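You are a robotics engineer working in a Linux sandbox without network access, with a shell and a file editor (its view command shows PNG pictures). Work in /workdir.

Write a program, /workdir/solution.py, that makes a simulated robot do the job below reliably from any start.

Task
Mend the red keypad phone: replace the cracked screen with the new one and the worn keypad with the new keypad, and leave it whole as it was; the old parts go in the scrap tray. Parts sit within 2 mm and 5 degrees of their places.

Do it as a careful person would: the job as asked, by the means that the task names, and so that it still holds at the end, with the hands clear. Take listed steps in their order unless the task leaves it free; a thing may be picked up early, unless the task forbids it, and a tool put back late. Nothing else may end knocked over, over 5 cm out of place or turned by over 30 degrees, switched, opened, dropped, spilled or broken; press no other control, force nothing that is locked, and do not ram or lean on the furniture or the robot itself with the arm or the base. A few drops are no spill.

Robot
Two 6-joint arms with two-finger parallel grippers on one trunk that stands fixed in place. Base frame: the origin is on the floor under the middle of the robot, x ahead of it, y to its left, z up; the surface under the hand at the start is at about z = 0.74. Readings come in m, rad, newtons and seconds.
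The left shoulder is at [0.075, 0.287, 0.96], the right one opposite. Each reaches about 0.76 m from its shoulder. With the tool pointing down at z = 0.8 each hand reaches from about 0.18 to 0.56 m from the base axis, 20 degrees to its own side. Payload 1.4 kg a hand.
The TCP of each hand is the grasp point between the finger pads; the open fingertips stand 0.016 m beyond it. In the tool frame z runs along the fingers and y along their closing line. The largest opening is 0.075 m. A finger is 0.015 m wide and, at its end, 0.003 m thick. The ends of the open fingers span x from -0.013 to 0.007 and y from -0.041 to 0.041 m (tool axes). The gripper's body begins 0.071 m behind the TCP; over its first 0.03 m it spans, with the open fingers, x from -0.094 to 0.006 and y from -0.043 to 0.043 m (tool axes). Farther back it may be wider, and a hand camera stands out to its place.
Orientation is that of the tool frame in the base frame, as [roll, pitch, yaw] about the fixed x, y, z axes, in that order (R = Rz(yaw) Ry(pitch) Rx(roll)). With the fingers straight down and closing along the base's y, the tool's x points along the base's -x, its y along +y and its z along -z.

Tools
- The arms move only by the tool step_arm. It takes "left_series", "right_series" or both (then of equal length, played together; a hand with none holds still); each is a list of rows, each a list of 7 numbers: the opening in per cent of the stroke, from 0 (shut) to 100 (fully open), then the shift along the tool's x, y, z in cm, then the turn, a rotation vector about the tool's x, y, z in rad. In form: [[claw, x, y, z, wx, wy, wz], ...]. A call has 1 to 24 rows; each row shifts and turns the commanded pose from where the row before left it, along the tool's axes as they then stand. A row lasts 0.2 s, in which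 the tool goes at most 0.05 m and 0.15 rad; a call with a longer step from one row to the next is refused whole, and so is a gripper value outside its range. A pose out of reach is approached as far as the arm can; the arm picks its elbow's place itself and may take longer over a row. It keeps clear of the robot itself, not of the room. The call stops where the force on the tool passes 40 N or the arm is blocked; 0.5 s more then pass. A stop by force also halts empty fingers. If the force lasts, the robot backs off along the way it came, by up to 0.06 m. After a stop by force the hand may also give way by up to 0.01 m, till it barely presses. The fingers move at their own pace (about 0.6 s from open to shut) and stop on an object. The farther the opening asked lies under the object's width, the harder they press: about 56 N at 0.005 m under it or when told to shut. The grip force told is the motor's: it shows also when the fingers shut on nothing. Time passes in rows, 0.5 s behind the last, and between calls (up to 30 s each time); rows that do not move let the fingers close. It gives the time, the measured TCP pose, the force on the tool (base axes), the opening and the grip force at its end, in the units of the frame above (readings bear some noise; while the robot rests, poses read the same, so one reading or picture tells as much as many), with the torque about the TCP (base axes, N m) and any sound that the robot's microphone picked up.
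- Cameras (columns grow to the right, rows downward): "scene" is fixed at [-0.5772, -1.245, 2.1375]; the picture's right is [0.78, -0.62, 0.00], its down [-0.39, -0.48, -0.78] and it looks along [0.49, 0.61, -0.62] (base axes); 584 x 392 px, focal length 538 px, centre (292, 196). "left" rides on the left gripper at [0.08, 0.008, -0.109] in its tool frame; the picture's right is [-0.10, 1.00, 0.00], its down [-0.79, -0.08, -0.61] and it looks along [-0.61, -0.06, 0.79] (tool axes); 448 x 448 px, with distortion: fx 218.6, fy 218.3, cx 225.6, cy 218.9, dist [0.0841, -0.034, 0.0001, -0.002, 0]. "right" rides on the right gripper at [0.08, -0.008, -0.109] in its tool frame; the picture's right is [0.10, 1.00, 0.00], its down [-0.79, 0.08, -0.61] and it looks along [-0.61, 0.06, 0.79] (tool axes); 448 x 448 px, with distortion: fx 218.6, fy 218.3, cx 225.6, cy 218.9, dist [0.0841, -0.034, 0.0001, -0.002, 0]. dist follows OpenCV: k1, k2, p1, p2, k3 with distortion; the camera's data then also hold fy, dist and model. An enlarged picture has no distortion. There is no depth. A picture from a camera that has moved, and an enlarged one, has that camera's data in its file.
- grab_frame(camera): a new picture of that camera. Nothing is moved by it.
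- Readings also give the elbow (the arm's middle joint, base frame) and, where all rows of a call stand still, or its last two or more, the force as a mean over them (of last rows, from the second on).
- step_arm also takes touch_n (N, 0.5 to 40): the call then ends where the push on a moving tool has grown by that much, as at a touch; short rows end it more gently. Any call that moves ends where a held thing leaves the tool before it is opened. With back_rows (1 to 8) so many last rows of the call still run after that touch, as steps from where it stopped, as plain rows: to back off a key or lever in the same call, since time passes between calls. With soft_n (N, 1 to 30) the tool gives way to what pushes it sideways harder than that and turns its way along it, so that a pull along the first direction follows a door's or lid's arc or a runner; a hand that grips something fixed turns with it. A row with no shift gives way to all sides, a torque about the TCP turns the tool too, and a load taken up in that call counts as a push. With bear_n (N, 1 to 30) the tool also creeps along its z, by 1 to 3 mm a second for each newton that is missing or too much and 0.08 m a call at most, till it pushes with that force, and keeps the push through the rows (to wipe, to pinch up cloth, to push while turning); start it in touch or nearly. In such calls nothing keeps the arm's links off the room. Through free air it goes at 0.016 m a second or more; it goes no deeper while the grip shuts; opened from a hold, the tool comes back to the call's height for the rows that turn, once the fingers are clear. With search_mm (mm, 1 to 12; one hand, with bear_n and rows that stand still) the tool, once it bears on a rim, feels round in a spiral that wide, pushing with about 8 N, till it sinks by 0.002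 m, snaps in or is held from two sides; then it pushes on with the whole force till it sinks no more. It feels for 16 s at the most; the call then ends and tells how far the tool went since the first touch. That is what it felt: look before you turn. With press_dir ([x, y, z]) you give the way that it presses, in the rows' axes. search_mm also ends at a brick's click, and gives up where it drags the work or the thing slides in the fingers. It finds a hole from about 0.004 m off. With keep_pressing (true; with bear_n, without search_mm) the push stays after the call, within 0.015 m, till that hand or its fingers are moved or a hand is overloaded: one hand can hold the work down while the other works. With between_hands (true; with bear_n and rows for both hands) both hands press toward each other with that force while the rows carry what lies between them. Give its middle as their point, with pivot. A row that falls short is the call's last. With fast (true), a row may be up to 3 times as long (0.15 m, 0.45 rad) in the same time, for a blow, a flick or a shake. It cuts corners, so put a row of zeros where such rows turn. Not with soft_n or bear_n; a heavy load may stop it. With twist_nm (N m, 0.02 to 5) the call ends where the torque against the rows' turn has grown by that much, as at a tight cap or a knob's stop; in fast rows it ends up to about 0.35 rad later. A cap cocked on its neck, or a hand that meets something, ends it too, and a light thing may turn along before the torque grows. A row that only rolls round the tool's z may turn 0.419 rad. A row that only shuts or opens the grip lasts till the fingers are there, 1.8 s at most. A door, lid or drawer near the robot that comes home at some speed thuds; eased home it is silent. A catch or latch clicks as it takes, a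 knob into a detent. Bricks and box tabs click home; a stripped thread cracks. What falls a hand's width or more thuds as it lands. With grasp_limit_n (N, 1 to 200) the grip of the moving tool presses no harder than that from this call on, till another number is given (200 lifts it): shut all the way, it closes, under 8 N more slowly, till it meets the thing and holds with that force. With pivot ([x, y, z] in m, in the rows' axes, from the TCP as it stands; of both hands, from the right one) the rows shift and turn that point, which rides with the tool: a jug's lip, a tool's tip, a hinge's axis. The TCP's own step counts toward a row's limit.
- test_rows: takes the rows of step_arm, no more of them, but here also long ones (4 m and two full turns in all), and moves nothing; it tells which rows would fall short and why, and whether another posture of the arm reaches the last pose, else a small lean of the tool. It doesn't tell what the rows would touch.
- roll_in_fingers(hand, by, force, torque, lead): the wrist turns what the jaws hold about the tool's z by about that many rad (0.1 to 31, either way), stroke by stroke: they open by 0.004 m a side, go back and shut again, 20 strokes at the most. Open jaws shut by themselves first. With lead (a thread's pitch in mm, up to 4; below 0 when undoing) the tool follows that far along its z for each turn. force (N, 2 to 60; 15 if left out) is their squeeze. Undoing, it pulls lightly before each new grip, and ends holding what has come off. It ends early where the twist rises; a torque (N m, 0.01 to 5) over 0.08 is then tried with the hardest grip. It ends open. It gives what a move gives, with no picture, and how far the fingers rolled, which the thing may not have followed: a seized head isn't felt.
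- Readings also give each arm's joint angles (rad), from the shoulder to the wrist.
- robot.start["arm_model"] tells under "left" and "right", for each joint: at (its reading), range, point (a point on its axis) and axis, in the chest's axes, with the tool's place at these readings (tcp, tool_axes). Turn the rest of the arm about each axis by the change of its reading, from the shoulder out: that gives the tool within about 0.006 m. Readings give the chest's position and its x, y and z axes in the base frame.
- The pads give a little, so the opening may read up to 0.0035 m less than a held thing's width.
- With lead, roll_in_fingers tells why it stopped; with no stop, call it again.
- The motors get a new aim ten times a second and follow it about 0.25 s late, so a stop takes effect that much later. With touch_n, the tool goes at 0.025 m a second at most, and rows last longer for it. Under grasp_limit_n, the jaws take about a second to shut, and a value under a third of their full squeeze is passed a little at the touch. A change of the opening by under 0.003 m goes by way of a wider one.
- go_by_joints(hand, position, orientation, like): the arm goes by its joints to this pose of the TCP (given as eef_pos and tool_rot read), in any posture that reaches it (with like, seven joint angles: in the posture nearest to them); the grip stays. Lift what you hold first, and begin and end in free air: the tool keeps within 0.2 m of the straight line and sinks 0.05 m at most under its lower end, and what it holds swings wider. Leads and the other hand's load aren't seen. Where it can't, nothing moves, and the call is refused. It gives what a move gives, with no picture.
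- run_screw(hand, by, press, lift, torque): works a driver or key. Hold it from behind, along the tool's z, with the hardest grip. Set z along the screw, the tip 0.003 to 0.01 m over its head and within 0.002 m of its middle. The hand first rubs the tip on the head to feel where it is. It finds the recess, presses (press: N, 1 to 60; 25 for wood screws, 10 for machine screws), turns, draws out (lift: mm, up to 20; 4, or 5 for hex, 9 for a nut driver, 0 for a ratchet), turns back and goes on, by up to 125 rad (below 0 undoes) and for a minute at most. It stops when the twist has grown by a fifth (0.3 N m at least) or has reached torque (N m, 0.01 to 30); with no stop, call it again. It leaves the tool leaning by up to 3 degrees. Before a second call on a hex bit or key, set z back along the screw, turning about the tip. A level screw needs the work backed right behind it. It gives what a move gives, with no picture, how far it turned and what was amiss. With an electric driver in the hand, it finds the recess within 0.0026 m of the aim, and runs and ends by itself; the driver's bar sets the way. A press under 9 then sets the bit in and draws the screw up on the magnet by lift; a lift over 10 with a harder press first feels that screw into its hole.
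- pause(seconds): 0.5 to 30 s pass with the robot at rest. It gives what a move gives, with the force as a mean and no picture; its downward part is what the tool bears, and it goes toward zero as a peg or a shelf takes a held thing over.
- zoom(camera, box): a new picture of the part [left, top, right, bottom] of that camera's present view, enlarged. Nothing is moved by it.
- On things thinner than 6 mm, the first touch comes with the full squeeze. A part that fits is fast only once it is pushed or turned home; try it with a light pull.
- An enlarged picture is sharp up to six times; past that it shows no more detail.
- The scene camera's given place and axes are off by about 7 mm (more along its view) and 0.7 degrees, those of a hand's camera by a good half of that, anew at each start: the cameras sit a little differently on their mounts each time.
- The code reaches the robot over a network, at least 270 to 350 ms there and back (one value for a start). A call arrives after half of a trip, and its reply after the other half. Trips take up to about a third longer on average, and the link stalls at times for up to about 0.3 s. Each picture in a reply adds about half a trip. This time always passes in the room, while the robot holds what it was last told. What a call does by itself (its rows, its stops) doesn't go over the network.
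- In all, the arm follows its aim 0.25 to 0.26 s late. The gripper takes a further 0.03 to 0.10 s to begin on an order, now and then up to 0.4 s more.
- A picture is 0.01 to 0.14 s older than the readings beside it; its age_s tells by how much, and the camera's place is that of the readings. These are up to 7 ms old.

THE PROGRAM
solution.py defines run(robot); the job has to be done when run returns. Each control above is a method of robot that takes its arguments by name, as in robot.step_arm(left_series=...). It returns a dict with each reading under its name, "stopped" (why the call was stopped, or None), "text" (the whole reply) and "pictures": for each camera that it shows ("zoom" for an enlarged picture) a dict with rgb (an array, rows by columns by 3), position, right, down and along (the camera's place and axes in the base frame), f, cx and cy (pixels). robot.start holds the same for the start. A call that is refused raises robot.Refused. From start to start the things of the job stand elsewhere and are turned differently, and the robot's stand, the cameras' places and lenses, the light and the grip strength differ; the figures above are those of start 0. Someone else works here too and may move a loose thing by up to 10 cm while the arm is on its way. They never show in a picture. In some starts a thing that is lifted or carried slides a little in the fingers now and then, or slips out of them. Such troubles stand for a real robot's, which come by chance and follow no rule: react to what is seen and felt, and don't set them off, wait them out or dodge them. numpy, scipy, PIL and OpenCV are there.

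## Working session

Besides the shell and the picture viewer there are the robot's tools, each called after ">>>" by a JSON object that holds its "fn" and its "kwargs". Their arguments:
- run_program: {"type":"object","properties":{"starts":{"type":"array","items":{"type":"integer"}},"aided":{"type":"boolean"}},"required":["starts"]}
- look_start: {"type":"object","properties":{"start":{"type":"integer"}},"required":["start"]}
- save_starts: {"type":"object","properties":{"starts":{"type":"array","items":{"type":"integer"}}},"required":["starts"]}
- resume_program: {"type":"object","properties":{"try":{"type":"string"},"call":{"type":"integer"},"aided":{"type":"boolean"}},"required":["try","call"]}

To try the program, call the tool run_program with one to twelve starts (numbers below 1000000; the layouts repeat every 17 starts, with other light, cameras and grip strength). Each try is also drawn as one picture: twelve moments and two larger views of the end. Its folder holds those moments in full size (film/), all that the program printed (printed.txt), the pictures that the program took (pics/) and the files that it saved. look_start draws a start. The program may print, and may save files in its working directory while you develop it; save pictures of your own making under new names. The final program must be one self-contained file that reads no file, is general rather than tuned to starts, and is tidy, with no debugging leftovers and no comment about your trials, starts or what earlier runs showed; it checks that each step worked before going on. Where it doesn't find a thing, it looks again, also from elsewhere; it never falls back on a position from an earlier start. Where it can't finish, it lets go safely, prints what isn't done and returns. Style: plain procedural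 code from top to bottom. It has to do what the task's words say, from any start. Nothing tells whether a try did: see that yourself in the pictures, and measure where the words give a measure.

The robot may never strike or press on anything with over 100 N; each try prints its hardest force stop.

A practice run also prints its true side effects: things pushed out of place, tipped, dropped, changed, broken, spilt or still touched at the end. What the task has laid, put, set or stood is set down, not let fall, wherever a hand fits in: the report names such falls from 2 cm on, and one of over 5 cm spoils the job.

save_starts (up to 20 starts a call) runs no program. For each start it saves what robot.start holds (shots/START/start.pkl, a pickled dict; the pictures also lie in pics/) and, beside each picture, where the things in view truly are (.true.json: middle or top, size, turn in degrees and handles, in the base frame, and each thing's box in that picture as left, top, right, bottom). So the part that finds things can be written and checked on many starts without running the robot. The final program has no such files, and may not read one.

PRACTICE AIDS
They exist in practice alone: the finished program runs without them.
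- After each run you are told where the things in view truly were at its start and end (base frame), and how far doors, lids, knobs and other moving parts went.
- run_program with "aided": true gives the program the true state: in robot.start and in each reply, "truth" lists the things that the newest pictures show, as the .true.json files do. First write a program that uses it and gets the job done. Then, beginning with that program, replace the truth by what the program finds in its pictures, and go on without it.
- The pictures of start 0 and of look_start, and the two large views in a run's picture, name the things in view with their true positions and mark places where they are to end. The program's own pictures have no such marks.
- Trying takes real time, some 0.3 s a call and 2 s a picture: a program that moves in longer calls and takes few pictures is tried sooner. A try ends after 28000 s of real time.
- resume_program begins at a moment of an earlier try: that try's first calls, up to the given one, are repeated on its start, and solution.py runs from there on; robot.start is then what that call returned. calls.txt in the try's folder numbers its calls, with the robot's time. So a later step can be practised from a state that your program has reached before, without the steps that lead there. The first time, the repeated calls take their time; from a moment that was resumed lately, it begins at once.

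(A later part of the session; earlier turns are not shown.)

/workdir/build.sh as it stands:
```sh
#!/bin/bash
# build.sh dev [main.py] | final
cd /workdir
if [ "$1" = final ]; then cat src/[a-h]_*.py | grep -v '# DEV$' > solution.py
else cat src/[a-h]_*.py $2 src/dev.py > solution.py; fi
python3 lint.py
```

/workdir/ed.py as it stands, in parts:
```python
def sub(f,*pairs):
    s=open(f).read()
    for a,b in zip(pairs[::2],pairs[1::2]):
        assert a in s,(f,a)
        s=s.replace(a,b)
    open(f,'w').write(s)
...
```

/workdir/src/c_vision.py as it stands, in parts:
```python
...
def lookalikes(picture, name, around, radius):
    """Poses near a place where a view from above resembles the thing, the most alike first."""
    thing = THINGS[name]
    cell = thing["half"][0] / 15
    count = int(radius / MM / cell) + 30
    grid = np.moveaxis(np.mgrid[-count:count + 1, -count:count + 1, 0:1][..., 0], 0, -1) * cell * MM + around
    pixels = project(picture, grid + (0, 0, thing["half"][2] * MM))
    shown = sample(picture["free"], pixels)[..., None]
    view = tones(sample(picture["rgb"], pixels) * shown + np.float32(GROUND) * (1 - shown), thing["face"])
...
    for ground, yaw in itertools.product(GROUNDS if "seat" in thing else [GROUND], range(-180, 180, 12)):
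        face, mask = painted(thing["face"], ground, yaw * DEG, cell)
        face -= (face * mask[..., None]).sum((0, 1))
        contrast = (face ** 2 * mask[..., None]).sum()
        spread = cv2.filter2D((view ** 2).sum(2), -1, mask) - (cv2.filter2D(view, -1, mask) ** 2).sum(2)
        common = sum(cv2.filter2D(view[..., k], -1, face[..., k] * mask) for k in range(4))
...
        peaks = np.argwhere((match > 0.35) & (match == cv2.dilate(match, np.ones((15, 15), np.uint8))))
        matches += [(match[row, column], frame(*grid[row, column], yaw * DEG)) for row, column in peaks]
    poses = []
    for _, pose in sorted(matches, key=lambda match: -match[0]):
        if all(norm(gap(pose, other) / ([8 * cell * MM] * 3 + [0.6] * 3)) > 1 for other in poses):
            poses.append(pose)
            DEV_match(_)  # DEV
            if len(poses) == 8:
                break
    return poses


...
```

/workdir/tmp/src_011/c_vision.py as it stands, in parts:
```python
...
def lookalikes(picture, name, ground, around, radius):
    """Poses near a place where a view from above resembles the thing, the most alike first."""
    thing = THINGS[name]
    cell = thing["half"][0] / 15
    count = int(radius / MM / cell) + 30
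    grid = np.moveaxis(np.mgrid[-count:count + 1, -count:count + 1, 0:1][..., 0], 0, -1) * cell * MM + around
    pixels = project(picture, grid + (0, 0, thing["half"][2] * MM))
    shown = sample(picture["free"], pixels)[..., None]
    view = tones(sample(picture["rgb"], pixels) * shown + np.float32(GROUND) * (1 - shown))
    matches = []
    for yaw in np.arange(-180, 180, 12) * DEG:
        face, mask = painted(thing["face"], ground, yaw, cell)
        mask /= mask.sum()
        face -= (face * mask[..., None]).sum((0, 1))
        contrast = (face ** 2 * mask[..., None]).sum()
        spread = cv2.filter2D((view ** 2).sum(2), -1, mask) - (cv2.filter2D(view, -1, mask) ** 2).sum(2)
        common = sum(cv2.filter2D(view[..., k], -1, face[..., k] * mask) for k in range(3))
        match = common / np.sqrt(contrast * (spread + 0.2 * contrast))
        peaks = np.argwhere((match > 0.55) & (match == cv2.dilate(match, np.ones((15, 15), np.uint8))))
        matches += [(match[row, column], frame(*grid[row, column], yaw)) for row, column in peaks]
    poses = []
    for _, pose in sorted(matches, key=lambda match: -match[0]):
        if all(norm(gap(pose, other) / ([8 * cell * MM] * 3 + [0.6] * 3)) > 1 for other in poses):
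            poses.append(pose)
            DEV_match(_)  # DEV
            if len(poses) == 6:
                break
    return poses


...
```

```bash
cd /workdir && cat src/f_handle.py src/g_steps.py src/h_run.py src/dev.py x3.py
```

```text
# ---------------------------------------------------------------- taking up and setting down

FINGER_ROOM = 8 * MM  # the open fingers stand this far off a part
LEANS = (10, 15, 5, 20, 0, -5, 25, -10, 30, 35, -20, 40, -30)  # of the hand in degrees, the best first


def serves(hand, tool, nearer=0.0, farther=0.0):
    return all(reaches(hand, shift @ tool) for shift in (frame(farther, 0, 0.03), frame(-nearer, 0, 0)))


def overlap(job, name, pose, other):
    """The area that a part at this pose would share with another thing, seen from above."""
    shapes = [cv2.convexHull(np.float32(corners(place, *box_of(thing, 4))[:, :2] / MM))
              for place, thing in ((pose, name), (job["places"][other], other))]
    return cv2.intersectConvexConvex(*shapes)[0]


def resting_places(job, name):
    """Free places near the vice where a part can lie for a while, those in line with the phone first."""
    spots = [(-10, 107), (-137, 0), (-115, 107)] + [(-10, y) for y in range(140, 381, 60)]
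    places = [job["places"]["vice"] @ frame(x * MM, y * MM, 0, yaw * DEG)
              for yaw in (0, 45, -45, 90, -90) for x, y in spots]
    return [place for place in places
            if not any(overlap(job, name, place, other) > 0 for other in job["places"] if other != name)]


def hindrance(job, name, hold):
    """How deep the open fingertips would be in the table or in another thing at this hold."""
    spots = [(x, side * (hold["width"] / MM / 2 + y), 0) for x in (-9, 0, 9) for y in (2, 7, 13) for side in (1, -1)]
    tips = apply(job["places"][name] @ hold["pose"], np.array(spots) * MM)
    depths = [-6 * MM, TABLE_Z - tips[:, 2].min()]
    for other in set(job["places"]) - job["lost"] - {name}:
        local = apply(inv(job["places"][other]), tips) / MM
        for low, high in VICE_BLOCKS if other == "vice" else [box_of(other)]:
            over = ((local > low) & (local < high))[:, :2].all(1)
            depths += list((high[2] - local[over, 2]) * MM)
    return max(depths)


def choose_grasp(job, name, goals):
    """The hand, the hold and the most upright grasp that serve where the part lies and at the first goal
    possible, or else at a resting place. The crosswise hold is taken where the usual one has no room."""
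    place, resting = job["places"][name], resting_places(job, name)
    leftward = sum(pose[1, 3] for pose in ([place] + goals + resting)[:2])
    hands = sorted(job["hands"], key=lambda hand: -side_sign(hand) * leftward)
    holds = THINGS[name]["holds"]
    say('hindrance', [round(hindrance(job, name, hold) * 1e3, 1) for hold in holds], job['blocked'])  # DEV
    if job["blocked"] or hindrance(job, name, holds[0]) > hindrance(job, name, holds[1]) + 5 * MM:
        holds = holds[::-1]
    for hold in holds:
        options = [(hand, hold["pose"] @ frame(yaw=yaw) @ stance(np.copysign(3 * MM, -lean - 1), 0, lean * DEG),
                    0.01 if lean > 30 else 0.022) for lean in LEANS for yaw in (0, np.pi) for hand in hands]
        options = [(hand, grasp, spare) for hand, grasp, spare in options if serves(hand, place @ grasp, 0.01, spare)]
        for goal, (hand, grasp, spare) in itertools.product(resting if hold["crosswise"] else goals + resting, options):
            if serves(hand, goal @ grasp, 0.01, spare):
                say('choose', name, hand['side'], hold['crosswise'], round(180 - tilt_of(grasp) / DEG), [g is goal for g in goals + resting].index(True))  # DEV
                return hand, hold, grasp
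    raise RuntimeError("no hand can take the %s from where it lies" % name)


def check_hold(job, hand):
    name = hand["held"]
    job["places"][name] = hand["tool"] @ hand["load"]
    if abs(hand["opening"] - hand["hold"]["width"]) > 5 * MM:
        hand["held"] = None
        job["places"][name] = levelled(job["places"][name], TABLE_Z + 0.012)
        job["lost"].add(name)
        raise RuntimeError("the %s is not in the fingers" % name)


def approach(job, hand, name, grasp):
    """Brings the open fingers round a part, with a new look at it after every move."""
    heel = frame(*HEEL)
    tolerance = np.array([1.8 * MM, 1.5 * MM, 0.8 * MM, 1.2 * DEG, 3 * DEG, 2 * DEG])
    make_room(job, hand)
    hand["grip"] = hand["hold"]["width"] + 2 * FINGER_ROOM
    travel(hand, raised(job["places"][name] @ grasp, 0.03), 0.06)
    if name in job["fitted"]:
        see_phone(job, hand)
    stalls = 0
    for height in [0.014, 0.0005] + [None] * 12:
        before = job["places"][name]
        goal = sight(job, hand, name) @ grasp
        miss = gap(goal @ heel, hand["tool"] @ heel)
        say('   miss', miss * 1e3)  # DEV
        stalls = stalls + 1 if miss[2] < -2.5 * MM and not height else 0
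        if norm(gap(job["places"][name], before) / np.repeat([0.02 if height else 0.006, 0.25], 3)) > 1:
            raise RuntimeError("the %s has moved" % name)
        if height:
            move(hand, raised(goal, height), pace=0.012)
        elif (abs(miss) < tolerance).all():
            return
        elif stalls == 3:
            break
        else:
            nudge(hand, miss, apply(hand["tool"], HEEL), tolerance)
            tolerance *= 1.05
    job["blocked"] = not hand["hold"]["crosswise"]
    raise RuntimeError("the fingers do not get round the %s" % name)


def pick_up(job, name, goals):
    locate(job, name)
    hand, hold, grasp = choose_grasp(job, name, goals)
    hand["hold"] = hold
    approach(job, hand, name, grasp)
    hand.update(held=name, load=inv(hand["tool"]) @ job["places"][name])
    set_grip(hand, 0, grasp_limit_n=30)
    check_hold(job, hand)
    job["fitted"].discard(name)
    job["blocked"] = False
    move(hand, raised(hand["tool"], 0.016), pace=0.008)
    if tilt_of(job["places"][name]) > 10 * DEG:
        move(hand, levelled(job["places"][name], TABLE_Z + CARRY_HEIGHT) @ inv(hand["load"]), pace=0.012)
    check_hold(job, hand)
    see_held(hand)
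    say('picked', name, hand['opening'])  # DEV


def carry(job, hand, pose):
    travel(hand, pose @ inv(hand["load"]), CARRY_HEIGHT)
    check_hold(job, hand)


def let_go(job, hand, rise):
    check_hold(job, hand)
    hand["held"] = None
    set_grip(hand, hand["hold"]["width"] + 2 * FINGER_ROOM)
    move(hand, raised(hand["tool"], rise), pace=0.012, free=False)


def set_down(job, hand, place):
    name = hand["held"]
    carry(job, hand, raised(place, 0.03))
    see_held(hand)
    move(hand, raised(place, -2 * MM) @ inv(hand["load"]), pace=0.008, free=False)
    check_hold(job, hand)
    say('set down', name, gap(job["places"][name], place) * 1e3)  # DEV
    if job["places"][name][2, 3] > place[2, 3] + 0.01:
        job["lost"].add("tray")
        raise RuntimeError("something is in the way under the %s" % name)
    let_go(job, hand, 0.03)
    sight(job, hand, name)


def first_served(hand, goals):
    return next((goal for goal in goals if serves(hand, goal @ inv(hand["load"]))), None)


def lay_aside(job, hand):
    check_hold(job, hand)
    place = first_served(hand, resting_places(job, hand["held"]))
    if place is None:
        raise RuntimeError("there is no free place for the %s" % hand["held"])
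    set_down(job, hand, place)


def take(job, name, goals):
    """Gets a part into a hand that can bring it to one of the goals, if need be by way of the mat."""
    for _ in range(4):
        if not holders(job):
            pick_up(job, name, goals)
        hand = holders(job)[0]
        check_hold(job, hand)
        goal = first_served(hand, goals)
        if goal is not None and hand["held"] == name and not hand["hold"]["crosswise"]:
            return hand, goal
        lay_aside(job, hand)
    raise RuntimeError("no hand can bring the %s to its place" % name)


# ---------------------------------------------------------------- the steps of the repair

HOVER = 4.2 * MM  # a part is lined up this high over its seat


def park(job, name):
    locate(job, "tray")
    if not holders(job):
        pick_up(job, name, [])
    lay_aside(job, holders(job)[0])


def slots(job, name):
    """Places for an old part in the tray, those clear of the other old part first."""
    tray = locate(job, "tray")
    tray = job["places"]["tray"] = tray @ frame(yaw=np.pi * (tray[0, 0] < 0))
    places = [tray @ frame(x * MM, 0, 4 * MM, yaw * DEG) for x in (18, -42, 45) for yaw in (0, 180, 25, -25, 155, -155)]
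    other = "cracked screen" if name == "worn keypad" else "worn keypad"
    return sorted(places, key=lambda place: overlap(job, name, place, other))


def in_tray(job, name):
    place = locate(job, name)
    return (abs(apply(inv(locate(job, "tray")), place[:3, 3])) < (0.07, 0.055, 0.02)).all()


def scrap(job, name):
    if not holders(job) and in_tray(job, name):
        return
    hand, slot = take(job, name, slots(job, name))
    slot[:2, 3] = apply(job["places"]["tray"], (-0.045, 0, 0))[:2]  # from here the whole tray is in view
    carry(job, hand, raised(slot, 0.036))
    sight(job, hand, "tray")
    hand, slot = take(job, name, slots(job, name))
    set_down(job, hand, slot)
    if not in_tray(job, name):
        raise RuntimeError("the %s does not lie in the tray" % name)


def steer(job, hand, seat):
    """Lines the held part up over its seat, such that lowering the shoulder alone takes it in."""
    tolerance = np.array([0.4 * MM, 0.4 * MM, 1.2 * MM, DEG, 1.3 * DEG, 0.6 * DEG])
    for _ in range(14):
        see_phone(job, hand)
        part = hand["tool"] @ hand["load"]
        sinking = rates_at(hand, part[:3, 3])[:, 1]
        miss = gap(raised(seat, 1.7 * MM), part)
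        miss -= sinking * miss[2] / sinking[2]
        miss[2] = seat[2, 3] + HOVER - part[2, 3]
        say('   miss', miss * 1e3)  # DEV
        if (abs(miss) < tolerance).all():
            return (seat[2, 3] - 1.5 * MM - part[2, 3]) / sinking[2]
        miss[:2] += sinking[:2] * miss[2] / sinking[2]
        nudge(hand, miss, part[:3, 3], tolerance, sinking[:2] / sinking[2])
        check_hold(job, hand)
        tolerance *= 1.07
    raise RuntimeError("the %s does not line up with its seat" % hand["held"])


def settled(hand, part, seat):
    """Distance is what a picture tells least surely: slides a part along the line of sight to the seat's level."""
    ray = part[:3, 3] - (hand["tool"] @ hand["mount"])[:3, 3]
    return frame(*ray * (seat[2, 3] - part[2, 3]) / ray[2]) @ part


def is_seated(hand, part, seat, slack):
    off = gap(settled(hand, part, seat), seat)
    off[2] = part[2, 3] - seat[2, 3]
    say('>>> seated?', off * 1e3, hand['heard'])  # DEV
    return (abs(off) / slack < [1.4 * MM, 1.2 * MM, 1.2 * MM, 1.6 * DEG, 1.6 * DEG, 2.5 * DEG]).all()


def lay_in(job, name):
    """Sets a part into its seat and lets go of it. Returns the hand that did it."""
    seat = seat_of(job, name)
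    hand, _ = take(job, name, [seat])
    hand["heard"] = ""
    carry(job, hand, raised(seat, 0.016))
    see_phone(job, hand)
    move(hand, raised(seat, HOVER + MM) @ inv(hand["load"]), pace=0.008)
    check_hold(job, hand)
    drop = steer(job, hand, seat)
    DEV['verbose'] = True  # DEV
    follow(hand, [hand["angles"] + (0, share * drop, 0, 0, 0, 0) for share in (0.25, 0.5, 0.75, 1)], free=False)
    for wiggles in range(3):
        if wiggles:
            wiggle(hand, gap(seat, hand["tool"] @ hand["load"]))
        check_hold(job, hand)
        see_phone(job, hand)
        if has_snapped(hand) or is_seated(hand, hand["tool"] @ hand["load"], seat, 1 + 0.4 * wiggles):
            let_go(job, hand, 0.016)
            return hand
    raise RuntimeError("the %s does not go into its seat" % name)


def inspect(job, hand, name):
    """Checks that a part that was let go of lies in its seat."""
    seat = seat_of(job, name)
    see_phone(job, hand, name)
    pose = sight(job, hand, name)
    if not is_seated(hand, pose, seat, 1.4 if name == "cover" else 1):
        raise RuntimeError("the %s does not sit right" % name)
    job["places"][name] = levelled(settled(hand, pose, seat), seat[2, 3])


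def fit_in(job, name):
    hand = lay_in(job, name)
    inspect(job, hand, name)
    job["fitted"].add(name)
    for hand in job["hands"]:
        hand["heard"] = ""


def has_snapped(hand):
    return hand["heard"].rfind("snap") > hand["heard"].rfind("pop")


def push_home(job, hand):
    """Pushes the laid-on cover down with the fingertips, on the bar between its two windows."""
    spot = apply(seat_of(job, "cover"), np.array([3, 0, 8]) * MM) + (0, 0, TIP_RADIUS)
    set_grip(hand, 0.016)
    for height in (5 * MM, -2 * MM):
        see_phone(job, hand, "cover")
        tip = apply(hand["tool"], tip_of(hand["tool"]))
        move(hand, raised(frame(*(spot - tip)) @ hand["tool"], height), pace=0.006, free=height > 0)
    for force in (12, 18, 26):
        see_phone(job, hand, "cover")
        miss = spot - apply(hand["tool"], tip_of(hand["tool"]))
        say('push', force, miss * 1e3)  # DEV
        if norm(miss) > 5 * MM:
            break
        press(hand, force)
        if has_snapped(hand):
            break
    move(hand, raised(hand["tool"], 0.016), pace=0.01, free=False)
    set_grip(hand, STROKE)


def close_up(job):
    """Lays the cover on and pushes till it clicks. Once it has clicked, it is not taken up again."""
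    clicked = [hand for hand in job["hands"] if "snap" in hand["heard"]]
    hand = clicked[0] if clicked else lay_in(job, "cover")
    if hand["held"]:
        let_go(job, hand, 0.016)
    for _ in range(3):
        if not has_snapped(hand):
            inspect(job, hand, "cover")
            push_home(job, hand)
    if not has_snapped(hand):
        raise RuntimeError("the cover does not click on")
    inspect(job, hand, "cover")


def back_off(hand):
    """After a mishap: the hand comes up, and fingers that hold no part open first."""
    if not hand["held"] and hand["grip"] == 0:
        set_grip(hand, min(hand["opening"] + 0.01, STROKE))
    rise = CARRY_HEIGHT - tip_height(hand["tool"])
    if rise > -0.02:
        path, _ = line(hand, hand["tool"], raised(hand["tool"], max(rise, 3 * MM)), hand["angles"], 0.012)
        follow(hand, path, free=False)
    reset_command(hand)


def persist(job, step, *arguments):
    """Does a step, taking it up again after a mishap. Tells whether it got done."""
    mishaps = (RuntimeError, job["hands"][0]["robot"].Refused)
    for _ in range(8):
        try:
            DEV['verbose'] = False  # DEV
            step(job, *arguments)
            return True
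        except LookupError as loss:
            print("Giving up:", loss)
            break
        except mishaps as mishap:
            print("Trying again:", mishap)
            DEV['verbose'] = False  # DEV
        for hand in job["hands"]:
            with contextlib.suppress(*mishaps):
                if hand["held"]:
                    check_hold(job, hand)
            with contextlib.suppress(*mishaps):
                back_off(hand)
    return False


def clear_away(job):
    for hand in holders(job):
        lay_aside(job, hand)
    for hand in job["hands"]:
        withdraw(hand)


def run(robot):
    job = {"hands": [new_hand(robot, "left"), new_hand(robot, "right")],
           "places": {"vice": frame(0.42, -0.001, TABLE_Z)},
           "lost": {"vice", "tray", "new screen", "new keypad"},
           "fitted": {"cover", "worn keypad", "cracked screen"},
           "blocked": False}
    steps = [("find the phone", survey),
             ("take the cover off", park, "cover"),
             ("scrap the worn keypad", scrap, "worn keypad"),
             ("scrap the cracked screen", scrap, "cracked screen"),
             ("fit the new screen", fit_in, "new screen"),
             ("fit the new keypad", fit_in, "new keypad"),
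             ("click the cover on", close_up)]
    undone = []
    while steps:
        title, step, *parts = steps.pop(0)
        if persist(job, step, *parts):
            print("Done:", title)
            continue
        undone.append(title)
        if step is not scrap or parts[0] in job["fitted"]:  # an old part that is out of the phone hinders nothing
            break
    persist(job, clear_away)
    undone += [title for title, *_ in steps]
    print("Not done: " + ", ".join(undone) if undone else "The phone is mended.")

# ======== DEV ========
import pickle, time, traceback, os
np.set_printoptions(precision=1, suppress=True, linewidth=220)
DEV = dict(pics=[], fits=[], sends=[], nudges=[], n=0, truth={}, t=0, verbose=False)
def say(*a):
    with open('log.txt', 'a') as f: _print(f"[{DEV['n']} {DEV['t']:.0f}s]", *a, file=f)
_print = print
def print(*a):
    say('PRINT', *a)
    if a[0] != 'Done:': _print(*a)
_persist = persist
def persist(job, step, *a):
    DEV['tag'] = ' '.join((step.__name__,) + a); return _persist(job, step, *a)
REF = {}
def DEV_match(v): pass
def DEV_refine(pose, found, visible): REF[id(pose)] = (found > 0.5, visible)
def DEV_fit(picture, model, pose, share, guess, prior):
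    found, visible = REF[id(pose)]; REF.clear()
    picture.setdefault('fits', []).append(dict(model=model, pose=pose, share=share, found=found, visible=visible, guess=guess, prior=prior, eye=picture['eye'], solids=list(picture['solids'])))
def DEV_snap(hand, picture):
    picture.update(n=DEV['n'], side=hand['side'], tool=hand['tool'].copy(), opening=hand['opening'], truth=dict(DEV['truth']), tag=DEV.get('tag'), eye0=picture['eye'].copy())
    DEV['pics'].append(picture)
    for p in DEV['pics'][:-6]:
        if p['rgb'].dtype != np.uint8: p['rgb'] = p['rgb'].astype(np.uint8); p['free'] = p['free'].astype(np.uint8)
KNOWN = ('left', 'right', 'chest', 't:')
def DEV_send(hand, reply, rows):
    s = hand['side']
    DEV['sends'].append(dict(n=DEV['n'], side=s, aim=hand['aim'].copy(), angles=hand['angles'].copy(), tool=hand['tool'].copy(), F=reply[s + '_wrist_force'], op=hand['opening']))
    if DEV['verbose']: say('   send', s, rows, 'heel', apply(hand['tool'], HEEL) * 1e3, 'lag', (hand['aim'] - hand['angles']) * 1e3, 'F', reply[s + '_wrist_force'], 'op', hand['opening'], reply[s + '_grip_force'])
def DEV_follow(hand, way, aim, last, n, free):
    DEV.setdefault('follows', []).append(dict(n=DEV['n'], side=hand['side'], way=way, aim=aim, goal=last, angles=hand['angles'].copy(), rows=n, free=free, held=hand['held']))
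def DEV_nudge(hand, step, before):
    DEV['nudges'].append(dict(n=DEV['n'], side=hand['side'], step=step, got=hand['angles'] - before, lag=hand['aim'] - hand['angles']))
class Spy:
    def __init__(self, robot):
        self.robot = robot; self.start = robot.start; self.Refused = robot.Refused; self.note(robot.start)
    def note(self, r):
        DEV['t'] = r.get('t', DEV['t'])
        for t in r.get('truth') or []: DEV['truth'][t['name']] = t
    def __getattr__(self, name):
        def f(**kw):
            r = getattr(self.robot, name)(**kw); DEV['n'] += 1; self.note(r)
            extra = [l for l in r['text'].split('\n') if not l.startswith(KNOWN) and (name != 'zoom' or 'heard' in l)]
            if extra or r.get('stopped'): say('REPLY', name, extra, r.get('stopped'))
            return r
        return f
def true_pose(name):
    t = DEV['truth'][name]; return frame(t['centre'][0], t['centre'][1], t['foot_top_z'][0], (t['yaw'] + 90) * DEG)
def scene_zoom(robot, X, k=6):
    sc = DEV.setdefault('scene', robot.start['pictures'].get('scene'))
    u = project(new_picture(sc, camera_pose(sc)), X); w, h = 292 / k, 196 / k
    u = np.clip(u, [w, h], [584 - w, 392 - h])
    robot.zoom(camera='scene', box=[float(v) for v in (u[0] - w, u[1] - h, u[0] + w, u[1] + h)])
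_run = run
def run(robot):
    t0 = time.time(); c0 = time.process_time()
    try: _run(Spy(robot))
    except Exception as e: say(traceback.format_exc()); _print('EXC', repr(e))
    finally:
        for p in DEV['pics']: p['rgb'] = cv2.imencode('.png', p['rgb'].astype(np.uint8))[1]; p['free'] = cv2.imencode('.png', p['free'].astype(np.uint8))[1]
        DEV.pop('scene', None); pickle.dump(DEV, open('dev.pkl', 'wb'))
        say('real', round(time.time() - t0), 'cpu', round(time.process_time() - c0))

# ======== DEV ======== fault injection: let a part fall during its carry
_carry = carry
DROPPED = set()
def carry(job, hand, pose):
    tag = DEV['tag']; goal = pose @ inv(hand['load'])
    if tag not in DROPPED and norm(gap(goal, hand['tool'])[:2]) > 0.08:
        DROPPED.add(tag)
        rng = np.random.default_rng(int(abs(hand['angles']).sum() * 1e6))
        if rng.random() < 0.6:
            share = max(0, rng.uniform(-0.3, 1.0))
            mid = moved(hand['tool'], gap(goal, hand['tool']) * share)
            travel(hand, raised(mid, max(0, CARRY_HEIGHT - tip_height(mid))), CARRY_HEIGHT)
            set_grip(hand, hand['opening'] + 0.006); set_grip(hand, 0)
            print('INJECT', tag, (apply(inv(job['places']['vice']), (hand['tool'] @ hand['load'])[:3, 3]) * 1e3).round().tolist())
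            check_hold(job, hand)
    _carry(job, hand, pose)
```

```bash
cd /workdir && cat ed.py && cat t55.py && cat > e1.py <<'EOF'
from ed import *
sub('src/c_vision.py', "        match = common / np.sqrt(contrast * (spread + 0.2 * contrast))\n",
    "        match = within * common / np.sqrt(contrast * (spread + 0.2 * contrast))\n",
    "    matches = []\n", "    matches, within = [], abs(grid - around).max(2) <= radius\n")
EOF
python3 e1.py; grep -n "within" src/c_vision.py
```

```text
def sub(f,*pairs):
    s=open(f).read()
    for a,b in zip(pairs[::2],pairs[1::2]):
        assert a in s,(f,a)
        s=s.replace(a,b)
    open(f,'w').write(s)
def between(f,a,b,new):
    s=open(f).read(); i=s.index(a); j=s.index(b,i+1) if b else len(s)
    open(f,'w').write(s[:i]+new+s[j:])
from dv import *
import time
store=pickle.load(open('/tmp/looks.pkl','rb')); res={}
for p in store[::2]:
    if p['got'] is None: continue
    q=pic(p); del MATCH[:]; t=time.time(); L=lookalikes(q,p['name'],p['spot'],p['radius']); t=time.time()-t
    k=[i for i,r in enumerate(L) if norm(gap(r,p['got'])[:2])<.035 and abs(gap(r,p['got'])[5])<.4]
    res.setdefault(p['name'],[]).append((k[0] if k else 9,MATCH[k[0]] if k else 0,t))
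for n,v in res.items(): v=np.array(v); print(n,'rank max',v[:,0].max(),'match',v[:,1].min(),np.median(v[:,1]),'t',v[:,2].mean().round(1))
for run in sorted(glob.glob('runs/02[02]_*')):
    D=load(run[5:])
    for l in open(run+'/log.txt'):
        if 'INJECT' in l and 'clear_away' not in l:
            n=int(l[1:].split()[0]); p=[p for p in D['pics'] if p['n']>n][0]
            name=' '.join(p['tag'].split()[1:]) or 'cover'; t=p['truth']['red front cover' if name=='cover' else name]
            q=pic(p); around=np.r_[t['centre'][:2],.752]; del MATCH[:]
            L=lookalikes(q,name,around,.15)
            k=[i for i,r in enumerate(L) if norm(r[:2,3]-around[:2])<.025 and abs((yaw_of(r)/DEG-t['yaw']-90+180)%360-180)<25]
            if k[:1] not in([0],[1]): print(run[5:],name,t['tilt'],k[:1],MATCH[:4],[(gap(r,frame(*around))[[0,1,5]]*1e3).round() for r in L[:4]])
162:    matches, within = [], abs(grid - around).max(2) <= radius
169:        match = within * common / np.sqrt(contrast * (spread + 0.2 * contrast))
```

```bash
cd /workdir && ./build.sh dev && timeout 560 python3 t55.py
```

```text
vice rank max 1.0 match 0.561 0.758 t 0.3
new screen rank max 0.0 match 0.599 0.7855000000000001 t 4.4
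tray rank max 0.0 match 0.742 0.775 t 0.4
cover rank max 0.0 match 0.656 0.656 t 1.1
new keypad rank max 0.0 match 0.712 0.731 t 4.9
022_start60 worn keypad 5 [] [0.427, 0.427, 0.401, 0.401] [array([   26.,   -10., -1676.]), array([  26.,  -10., 1466.]), array([   10.,   -10., -1466.]), array([  10.,  -10., 1676.])]
```

>>> {"fn": "run_program", "kwargs": {"starts": [127,128,130,131,132,133,134,135,119,122]}}

```text
start 127: the program ran to its end; ended at 367 s after 202 calls; force stops 0; side effects: none; picture: runs/024_start127/film.png
truly, at the start (base frame, m): new screen middle [0.563, -0.121, 0.755], turned -97.0 degrees; new keypad middle [0.476, -0.11, 0.757], turned -97.0 degrees; keypad phone body middle [0.505, 0.06, 0.766], turned -90.0 degrees; red front cover middle [0.505, 0.06, 0.773], turned -90.0 degrees; cracked screen middle [0.531, 0.06, 0.772], turned -90.0 degrees; worn keypad middle [0.48, 0.06, 0.773], turned -90.0 degrees; mend scrap top [0.498, 0.365, 0.744], turned -69.0 degrees; phone vice middle [0.505, 0.06, 0.753], turned -90.0 degrees; scrap tray middle [0.498, 0.365, 0.752], turned -69.0 degrees; spares board middle [0.515, -0.115, 0.746], turned -97.0 degrees
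truly, at the end (base frame, m): new screen middle [0.53, 0.06, 0.772], turned -90.0 degrees; new keypad middle [0.48, 0.06, 0.773], turned -90.0 degrees; keypad phone body middle [0.505, 0.06, 0.766], turned -90.0 degrees; red front cover middle [0.505, 0.06, 0.773], turned -90.0 degrees; cracked screen middle [0.46, 0.347, 0.746], turned -68.0 degrees; worn keypad middle [0.514, 0.371, 0.748], turned -68.0 degrees; mend scrap top [0.499, 0.362, 0.744], turned -68.0 degrees; scrap tray middle [0.499, 0.362, 0.752], turned -68.0 degrees; spares board middle [0.515, -0.115, 0.746], turned -97.0 degrees; phone vice middle [0.505, 0.06, 0.753], turned -90.0 degrees
The phone is mended.

start 128: the program ran to its end; ended at 395 s after 235 calls; force stops 0; side effects: none; picture: runs/024_start128/film.png
truly, at the start (base frame, m): new screen middle [0.491, -0.116, 0.755], turned -123.0 degrees; new keypad middle [0.417, -0.069, 0.757], turned -123.0 degrees; keypad phone body middle [0.405, 0.11, 0.766], turned -90.0 degrees; red front cover middle [0.405, 0.11, 0.773], turned -90.0 degrees; cracked screen middle [0.431, 0.11, 0.772], turned -90.0 degrees; worn keypad middle [0.38, 0.11, 0.773], turned -90.0 degrees; mend scrap top [0.398, 0.364, 0.744], turned -93.0 degrees; phone vice middle [0.405, 0.11, 0.753], turned -90.0 degrees; scrap tray middle [0.398, 0.364, 0.752], turned -93.0 degrees; spares board middle [0.45, -0.09, 0.746], turned -123.0 degrees; leaflet middle [0.714, 0.091, 0.873], turned -98.0 degrees
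truly, at the end (base frame, m): new screen middle [0.43, 0.11, 0.772], turned -90.0 degrees; new keypad middle [0.379, 0.11, 0.773], turned -90.0 degrees; keypad phone body middle [0.405, 0.11, 0.766], turned -90.0 degrees; red front cover middle [0.405, 0.11, 0.773], turned -90.0 degrees; cracked screen middle [0.355, 0.366, 0.746], turned -93.0 degrees; worn keypad middle [0.418, 0.368, 0.748], turned -93.0 degrees; mend scrap top [0.398, 0.364, 0.744], turned -93.0 degrees; scrap tray middle [0.398, 0.364, 0.752], turned -93.0 degrees; phone vice middle [0.405, 0.11, 0.753], turned -90.0 degrees; spares board middle [0.45, -0.09, 0.746], turned -123.0 degrees; orange cloth middle [0.669, -0.221, 0.757], its own corners [[0.652, -0.248, 0.741], [0.682, -0.311, 0.741], [0.689, -0.282, 0.767], [0.662, -0.235, 0.8]], 16% lying open; green cloth middle [0.665, 0.438, 0.757], its own corners [[0.67, 0.546, 0.741], [0.706, 0.424, 0.748], [0.657, 0.385, 0.783], [0.586, 0.521, 0.741]], 35% lying open
Trying again: the cover does not line up with its seat
The phone is mended.

start 130: the program ran to its end; ended at 418 s after 242 calls; force stops 0; side effects: none; picture: runs/024_start130/film.png
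truly, at the start (base frame, m): new screen middle [0.492, -0.089, 0.755], turned -59.0 degrees; new keypad middle [0.417, -0.133, 0.757], turned -59.0 degrees; keypad phone body middle [0.455, 0.11, 0.766], turned -90.0 degrees; red front cover middle [0.455, 0.11, 0.773], turned -90.0 degrees; cracked screen middle [0.481, 0.11, 0.772], turned -90.0 degrees; worn keypad middle [0.43, 0.11, 0.773], turned -90.0 degrees; mend scrap top [0.441, 0.424, 0.744], turned -90.0 degrees; phone vice middle [0.455, 0.11, 0.753], turned -90.0 degrees; scrap tray middle [0.441, 0.424, 0.752], turned -90.0 degrees; spares board middle [0.451, -0.113, 0.746], turned -59.0 degrees
truly, at the end (base frame, m): new screen middle [0.48, 0.11, 0.772], turned -90.0 degrees; new keypad middle [0.429, 0.11, 0.773], turned -90.0 degrees; keypad phone body middle [0.455, 0.11, 0.766], turned -90.0 degrees; red front cover middle [0.455, 0.11, 0.773], turned -90.0 degrees; cracked screen middle [0.399, 0.423, 0.746], turned -89.0 degrees; worn keypad middle [0.459, 0.422, 0.748], turned -89.0 degrees; mend scrap top [0.441, 0.424, 0.744], turned -90.0 degrees; scrap tray middle [0.441, 0.424, 0.752], turned -90.0 degrees; spares board middle [0.451, -0.113, 0.746], turned -59.0 degrees; phone vice middle [0.455, 0.11, 0.753], turned -90.0 degrees
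Trying again: the new keypad does not go into its seat
The phone is mended.

start 131: the program ran to its end; ended at 396 s after 221 calls; force stops 0; side effects: none; picture: runs/024_start131/film.png
truly, at the start (base frame, m): new screen middle [0.438, -0.082, 0.755], turned -106.0 degrees; new keypad middle [0.354, -0.058, 0.757], turned -106.0 degrees; keypad phone body middle [0.455, 0.11, 0.766], turned -90.0 degrees; red front cover middle [0.455, 0.11, 0.773], turned -90.0 degrees; cracked screen middle [0.481, 0.11, 0.772], turned -90.0 degrees; worn keypad middle [0.43, 0.11, 0.773], turned -90.0 degrees; mend scrap top [0.458, 0.386, 0.744], turned -91.0 degrees; phone vice middle [0.455, 0.11, 0.753], turned -90.0 degrees; scrap tray middle [0.458, 0.386, 0.752], turned -91.0 degrees; spares board middle [0.392, -0.069, 0.746], turned -106.0 degrees; leaflet middle [0.691, 0.101, 0.873], turned -85.0 degrees
truly, at the end (base frame, m): new screen middle [0.48, 0.11, 0.772], turned -90.0 degrees; new keypad middle [0.43, 0.11, 0.773], turned -90.0 degrees; keypad phone body middle [0.455, 0.11, 0.766], turned -90.0 degrees; red front cover middle [0.455, 0.11, 0.773], turned -90.0 degrees; worn keypad middle [0.476, 0.395, 0.748], turned -92.0 degrees; mend scrap top [0.459, 0.393, 0.744], turned -92.0 degrees; scrap tray middle [0.459, 0.393, 0.752], turned -92.0 degrees; phone vice middle [0.455, 0.11, 0.753], turned -90.0 degrees; spares board middle [0.392, -0.069, 0.746], turned -106.0 degrees
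The phone is mended.

start 132: the program ran to its end; ended at 537 s after 308 calls; force stops 0; side effects: none; picture: runs/024_start132/film.png
truly, at the start (base frame, m): new screen middle [0.407, -0.269, 0.755], turned -80.0 degrees; new keypad middle [0.32, -0.284, 0.757], turned -80.0 degrees; keypad phone body middle [0.355, -0.04, 0.766], turned -90.0 degrees; red front cover middle [0.355, -0.04, 0.773], turned -90.0 degrees; cracked screen middle [0.38, -0.04, 0.772], turned -90.0 degrees; worn keypad middle [0.329, -0.04, 0.773], turned -90.0 degrees; mend scrap top [0.341, 0.273, 0.744], turned -107.0 degrees; spares board middle [0.359, -0.277, 0.746], turned -80.0 degrees; phone vice middle [0.355, -0.04, 0.753], turned -90.0 degrees; scrap tray middle [0.341, 0.273, 0.752], turned -107.0 degrees; leaflet middle [0.618, -0.063, 0.873], turned -95.0 degrees; orange cloth middle [0.619, -0.371, 0.757], its own corners [[0.601, -0.398, 0.741], [0.632, -0.461, 0.741], [0.639, -0.432, 0.767], [0.612, -0.385, 0.8]], 16% lying open
truly, at the end (base frame, m): new screen middle [0.381, -0.04, 0.772], turned -90.0 degrees; new keypad middle [0.329, -0.04, 0.773], turned -90.0 degrees; keypad phone body middle [0.355, -0.04, 0.766], turned -90.0 degrees; red front cover middle [0.355, -0.04, 0.773], turned -90.0 degrees; cracked screen middle [0.3, 0.289, 0.746], turned -107.0 degrees; worn keypad middle [0.359, 0.274, 0.748], turned -107.0 degrees; mend scrap top [0.341, 0.273, 0.744], turned -107.0 degrees; scrap tray middle [0.341, 0.273, 0.752], turned -107.0 degrees; spares board middle [0.359, -0.277, 0.746], turned -80.0 degrees; phone vice middle [0.355, -0.04, 0.753], turned -90.0 degrees; green cloth middle [0.615, 0.288, 0.757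], its own corners [[0.62, 0.396, 0.741], [0.656, 0.274, 0.748], [0.607, 0.235, 0.783], [0.536, 0.371, 0.741]], 35% lying open; orange cloth middle [0.619, -0.371, 0.757], its own corners [[0.601, -0.398, 0.741], [0.632, -0.461, 0.741], [0.639, -0.432, 0.767], [0.612, -0.385, 0.8]], 16% lying open; leaflet middle [0.618, -0.063, 0.873], turned -95.0 degrees
Trying again: the cover does not click on
The phone is mended.

start 133: the program ran to its end; ended at 384 s after 221 calls; force stops 0; side effects: none; picture: runs/024_start133/film.png
truly, at the start (base frame, m): new screen middle [0.346, -0.266, 0.755], turned -60.0 degrees; new keypad middle [0.27, -0.311, 0.757], turned -60.0 degrees; keypad phone body middle [0.355, -0.04, 0.766], turned -90.0 degrees; red front cover middle [0.355, -0.04, 0.773], turned -90.0 degrees; cracked screen middle [0.38, -0.04, 0.772], turned -90.0 degrees; worn keypad middle [0.329, -0.04, 0.773], turned -90.0 degrees; mend scrap top [0.358, 0.23, 0.744], turned -85.0 degrees; spares board middle [0.305, -0.29, 0.746], turned -60.0 degrees; phone vice middle [0.355, -0.04, 0.753], turned -90.0 degrees; scrap tray middle [0.358, 0.23, 0.752], turned -85.0 degrees; leaflet middle [0.602, -0.06, 0.873], turned -92.0 degrees; orange cloth middle [0.619, -0.371, 0.757], its own corners [[0.601, -0.398, 0.741], [0.632, -0.461, 0.741], [0.639, -0.432, 0.767], [0.612, -0.385, 0.8]], 16% lying open
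truly, at the end (base frame, m): new screen middle [0.38, -0.04, 0.772], turned -90.0 degrees; new keypad middle [0.33, -0.04, 0.773], turned -90.0 degrees; keypad phone body middle [0.355, -0.04, 0.766], turned -90.0 degrees; red front cover middle [0.355, -0.04, 0.773], turned -91.0 degrees; cracked screen middle [0.317, 0.228, 0.746], turned -85.0 degrees; worn keypad middle [0.377, 0.228, 0.748], turned -85.0 degrees; mend scrap top [0.358, 0.23, 0.744], turned -85.0 degrees; spares board middle [0.305, -0.29, 0.746], turned -59.0 degrees; scrap tray middle [0.358, 0.23, 0.752], turned -85.0 degrees; phone vice middle [0.355, -0.04, 0.753], turned -90.0 degrees; green cloth middle [0.615, 0.288, 0.757], its own corners [[0.62, 0.396, 0.741], [0.656, 0.274, 0.748], [0.607, 0.235, 0.783], [0.536, 0.371, 0.741]], 35% lying open; orange cloth middle [0.619, -0.371, 0.757], its own corners [[0.601, -0.398, 0.741], [0.632, -0.461, 0.741], [0.639, -0.432, 0.767], [0.612, -0.385, 0.8]], 16% lying open; leaflet middle [0.602, -0.06, 0.873], turned -92.0 degrees
Trying again: the cover has moved
The phone is mended.

start 134: the program ran to its end; ended at 403 s after 229 calls; force stops 0; side effects: none; picture: runs/024_start134/film.png
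truly, at the start (base frame, m): new screen middle [0.36, -0.285, 0.755], turned -98.0 degrees; new keypad middle [0.273, -0.273, 0.757], turned -98.0 degrees; keypad phone body middle [0.355, -0.04, 0.766], turned -90.0 degrees; red front cover middle [0.355, -0.04, 0.773], turned -90.0 degrees; cracked screen middle [0.38, -0.04, 0.772], turned -90.0 degrees; worn keypad middle [0.329, -0.04, 0.773], turned -90.0 degrees; mend scrap top [0.356, 0.276, 0.744], turned -120.0 degrees; phone vice middle [0.355, -0.04, 0.753], turned -90.0 degrees; spares board middle [0.313, -0.279, 0.746], turned -98.0 degrees; scrap tray middle [0.356, 0.276, 0.752], turned -120.0 degrees; leaflet middle [0.663, -0.064, 0.873], turned -89.0 degrees; green cloth middle [0.615, 0.288, 0.757], its own corners [[0.62, 0.396, 0.741], [0.656, 0.274, 0.748], [0.607, 0.235, 0.783], [0.536, 0.371, 0.741]], 35% lying open; orange cloth middle [0.619, -0.371, 0.757], its own corners [[0.601, -0.398, 0.741], [0.632, -0.461, 0.741], [0.639, -0.432, 0.767], [0.612, -0.385, 0.8]], 16% lying open
truly, at the end (base frame, m): new screen middle [0.38, -0.04, 0.772], turned -90.0 degrees; new keypad middle [0.33, -0.04, 0.773], turned -90.0 degrees; keypad phone body middle [0.355, -0.04, 0.766], turned -90.0 degrees; red front cover middle [0.355, -0.04, 0.773], turned -89.0 degrees; cracked screen middle [0.318, 0.294, 0.746], turned -120.0 degrees; worn keypad middle [0.368, 0.262, 0.748], turned -120.0 degrees; mend scrap top [0.356, 0.276, 0.744], turned -120.0 degrees; spares board middle [0.313, -0.279, 0.746], turned -98.0 degrees; scrap tray middle [0.356, 0.276, 0.752], turned -120.0 degrees; phone vice middle [0.355, -0.04, 0.753], turned -90.0 degrees; green cloth middle [0.615, 0.288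, 0.757], its own corners [[0.62, 0.396, 0.741], [0.656, 0.274, 0.748], [0.607, 0.235, 0.783], [0.536, 0.371, 0.741]], 35% lying open; orange cloth middle [0.619, -0.371, 0.757], its own corners [[0.601, -0.398, 0.741], [0.632, -0.461, 0.741], [0.639, -0.432, 0.767], [0.612, -0.385, 0.8]], 16% lying open
Trying again: the new keypad does not sit right
The phone is mended.

start 135: the program ran to its end; ended at 365 s after 193 calls; force stops 0; side effects: none; picture: runs/024_start135/film.png
truly, at the start (base frame, m): new screen middle [0.521, -0.201, 0.755], turned -61.0 degrees; new keypad middle [0.445, -0.244, 0.757], turned -61.0 degrees; keypad phone body middle [0.455, 0.01, 0.766], turned -90.0 degrees; red front cover middle [0.455, 0.01, 0.773], turned -90.0 degrees; cracked screen middle [0.481, 0.01, 0.772], turned -90.0 degrees; worn keypad middle [0.43, 0.01, 0.773], turned -90.0 degrees; mend scrap top [0.45, 0.314, 0.744], turned -94.0 degrees; spares board middle [0.48, -0.224, 0.746], turned -61.0 degrees; phone vice middle [0.455, 0.01, 0.753], turned -90.0 degrees; scrap tray middle [0.45, 0.314, 0.752], turned -94.0 degrees; orange cloth middle [0.719, -0.321, 0.757], its own corners [[0.701, -0.348, 0.741], [0.732, -0.411, 0.741], [0.739, -0.382, 0.767], [0.712, -0.335, 0.8]], 16% lying open
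truly, at the end (base frame, m): new screen middle [0.481, 0.01, 0.772], turned -90.0 degrees; new keypad middle [0.429, 0.01, 0.773], turned -90.0 degrees; keypad phone body middle [0.455, 0.01, 0.766], turned -90.0 degrees; red front cover middle [0.455, 0.01, 0.773], turned -90.0 degrees; cracked screen middle [0.409, 0.319, 0.746], turned -95.0 degrees; worn keypad middle [0.469, 0.314, 0.748], turned -94.0 degrees; mend scrap top [0.45, 0.314, 0.744], turned -94.0 degrees; scrap tray middle [0.45, 0.314, 0.752], turned -94.0 degrees; spares board middle [0.48, -0.225, 0.746], turned -61.0 degrees; phone vice middle [0.455, 0.01, 0.753], turned -90.0 degrees
The phone is mended.

start 119: the program ran to its end; ended at 333 s after 179 calls; force stops 0; side effects: none; picture: runs/024_start119/film.png
truly, at the start (base frame, m): new screen middle [0.494, -0.19, 0.755], turned -90.0 degrees; new keypad middle [0.406, -0.189, 0.757], turned -90.0 degrees; keypad phone body middle [0.405, 0.01, 0.766], turned -90.0 degrees; red front cover middle [0.405, 0.01, 0.773], turned -90.0 degrees; cracked screen middle [0.431, 0.01, 0.772], turned -90.0 degrees; worn keypad middle [0.38, 0.01, 0.773], turned -90.0 degrees; mend scrap top [0.393, 0.292, 0.744], turned -67.0 degrees; phone vice middle [0.405, 0.01, 0.753], turned -90.0 degrees; scrap tray middle [0.393, 0.292, 0.752], turned -67.0 degrees; spares board middle [0.446, -0.189, 0.746], turned -90.0 degrees
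truly, at the end (base frame, m): new screen middle [0.431, 0.01, 0.772], turned -90.0 degrees; new keypad middle [0.379, 0.01, 0.773], turned -90.0 degrees; keypad phone body middle [0.405, 0.01, 0.766], turned -90.0 degrees; red front cover middle [0.405, 0.01, 0.773], turned -90.0 degrees; cracked screen middle [0.354, 0.272, 0.746], turned -67.0 degrees; worn keypad middle [0.411, 0.295, 0.748], turned -67.0 degrees; mend scrap top [0.394, 0.287, 0.744], turned -66.0 degrees; scrap tray middle [0.394, 0.287, 0.752], turned -66.0 degrees; spares board middle [0.446, -0.189, 0.746], turned -90.0 degrees; phone vice middle [0.405, 0.01, 0.753], turned -90.0 degrees; green cloth middle [0.665, 0.338, 0.757], its own corners [[0.67, 0.446, 0.741], [0.706, 0.324, 0.748], [0.657, 0.285, 0.783], [0.586, 0.421, 0.741]], 35% lying open; orange cloth middle [0.669, -0.321, 0.757], its own corners [[0.651, -0.348, 0.741], [0.682, -0.411, 0.741], [0.689, -0.382, 0.767], [0.662, -0.335, 0.8]], 16% lying open
The phone is mended.

start 122: the program ran to its end; ended at 357 s after 202 calls; force stops 0; side effects: none; picture: runs/024_start122/film.png
truly, at the start (base frame, m): new screen middle [0.436, -0.145, 0.755], turned -77.0 degrees; new keypad middle [0.35, -0.165, 0.757], turned -77.0 degrees; keypad phone body middle [0.355, 0.06, 0.766], turned -90.0 degrees; red front cover middle [0.355, 0.06, 0.773], turned -90.0 degrees; cracked screen middle [0.381, 0.06, 0.772], turned -90.0 degrees; worn keypad middle [0.33, 0.06, 0.773], turned -90.0 degrees; mend scrap top [0.342, 0.339, 0.744], turned -72.0 degrees; phone vice middle [0.355, 0.06, 0.753], turned -90.0 degrees; scrap tray middle [0.342, 0.339, 0.752], turned -72.0 degrees; spares board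 middle [0.389, -0.156, 0.746], turned -77.0 degrees; leaflet middle [0.668, 0.022, 0.873], turned -93.0 degrees; green cloth middle [0.615, 0.388, 0.757], its own corners [[0.62, 0.497, 0.741], [0.656, 0.374, 0.748], [0.607, 0.335, 0.783], [0.536, 0.471, 0.741]], 35% lying open
truly, at the end (base frame, m): new screen middle [0.38, 0.06, 0.772], turned -90.0 degrees; new keypad middle [0.329, 0.06, 0.773], turned -90.0 degrees; keypad phone body middle [0.355, 0.06, 0.766], turned -90.0 degrees; red front cover middle [0.355, 0.06, 0.773], turned -90.0 degrees; cracked screen middle [0.3, 0.327, 0.746], turned -71.0 degrees; worn keypad middle [0.359, 0.345, 0.748], turned -72.0 degrees; mend scrap top [0.342, 0.339, 0.744], turned -72.0 degrees; scrap tray middle [0.342, 0.339, 0.752], turned -72.0 degrees; spares board middle [0.389, -0.156, 0.746], turned -77.0 degrees; phone vice middle [0.355, 0.06, 0.753], turned -90.0 degrees; green cloth middle [0.615, 0.388, 0.757], its own corners [[0.62, 0.497, 0.741], [0.656, 0.374, 0.748], [0.607, 0.335, 0.783], [0.536, 0.471, 0.741]], 35% lying open; orange cloth middle [0.619, -0.271, 0.757], its own corners [[0.602, -0.298, 0.741], [0.632, -0.361, 0.741], [0.639, -0.332, 0.767], [0.612, -0.284, 0.8]], 16% lying open
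The phone is mended.
```

```bash
cd /workdir && mkdir -p good024 && cp -r src good024/; cat odd; cat pr; ./odd 024 | cut -c1-200 | head -80
```

```text
#!/bin/bash
# odd RUNPREFIX : unusual lines
for d in runs/$1*; do python3 - $d <<'PY'
import sys,re
for l in open(sys.argv[1]+'/log.txt'):
    l=re.sub(' +',' ',l.strip()); show=False
    m=re.search(r'\] (held|sight|phone) ?([a-z ]*) ([01]\.\d+) ',l)
    if m:
        v=[float(x) for x in re.findall(r'-?\d+\.\d*',l.split('[')[-1])]; s=float(m.group(3))
        if m.group(1)=='held' and (max(map(abs,v[3:]))>33 or max(map(abs,v[:3]))>1.7 or s<.85): show=True
        if m.group(1)=='sight' and s<.85: show=True
        if m.group(1)=='phone' and s<.66: show=True
    if 'Trying' in l or 'None' in l and 'look_around' in l or 'stopped' in l or 'REPLY' in l and 'heard' in l and not re.search(r"'heard: (pop|snap)'",l): show=True
    if show: print(sys.argv[1][14:].ljust(5),l[:150])
PY
done
#!/bin/bash
# pr RUN [from to]
grep -v '^ *$' /workdir/runs/$1/log.txt | grep -v "REPLY step_arm \['stops so far[^']*'\] None" | awk -v a=${2:-0} -v b=${3:-99999} '{n=substr($1,2)+0; if (substr($1,1,1)!="[" || (n>=a && n<=b)) print}' | sed -E 's/ +/ /g' | cut -c1-200
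122   [138 264s] held new keypad 1.0 [ -0.2 0.5 0.8 -55. -10.3 -2.1]
127   [113 231s] sight new keypad 0.84 [ 0.2 0.2 0. 1.8 -2. -2. ]
127   [115 233s] sight new keypad 0.82 [-0.2 0.1 -0.1 1.2 1.5 0.7]
128   [76 165s] sight new screen 0.32 [ 3. -7.6 2.6 -22.3 15.3 33.5]
128   [201 344s] PRINT Trying again: the cover does not line up with its seat
130   [116 234s] sight new keypad 0.77 [ 0.1 0.5 0. 2.2 -1.3 -0.1]
130   [118 236s] sight new keypad 0.84 [-0.6 0.5 -0.1 2.9 2.2 2.5]
130   [157 292s] PRINT Trying again: the new keypad does not go into its seat
132   [255 452s] PRINT Trying again: the cover does not click on
133   [161 293s] sight cover 0.29 [ -0.2 5.3 -1.4 2.7 -20.5 -0.7]
133   [162 293s] sight cover 0.33 [15.7 4.4 -0.6 -7.2 -3.5 -2.1]
133   [164 293s] PRINT Trying again: the cover has moved
134   [124 244s] held new keypad 1.0 [ -0.1 0.1 1.2 -74.4 16.6 -6.3]
134   [133 257s] phone 0.5 [ 1. -0.5 1.5 -28.1 -14. -7.5]
134   [145 271s] phone 0.63 [-0.1 1. -0.9 17.3 5.3 4.1]
134   [152 284s] PRINT Trying again: the new keypad does not sit right
```

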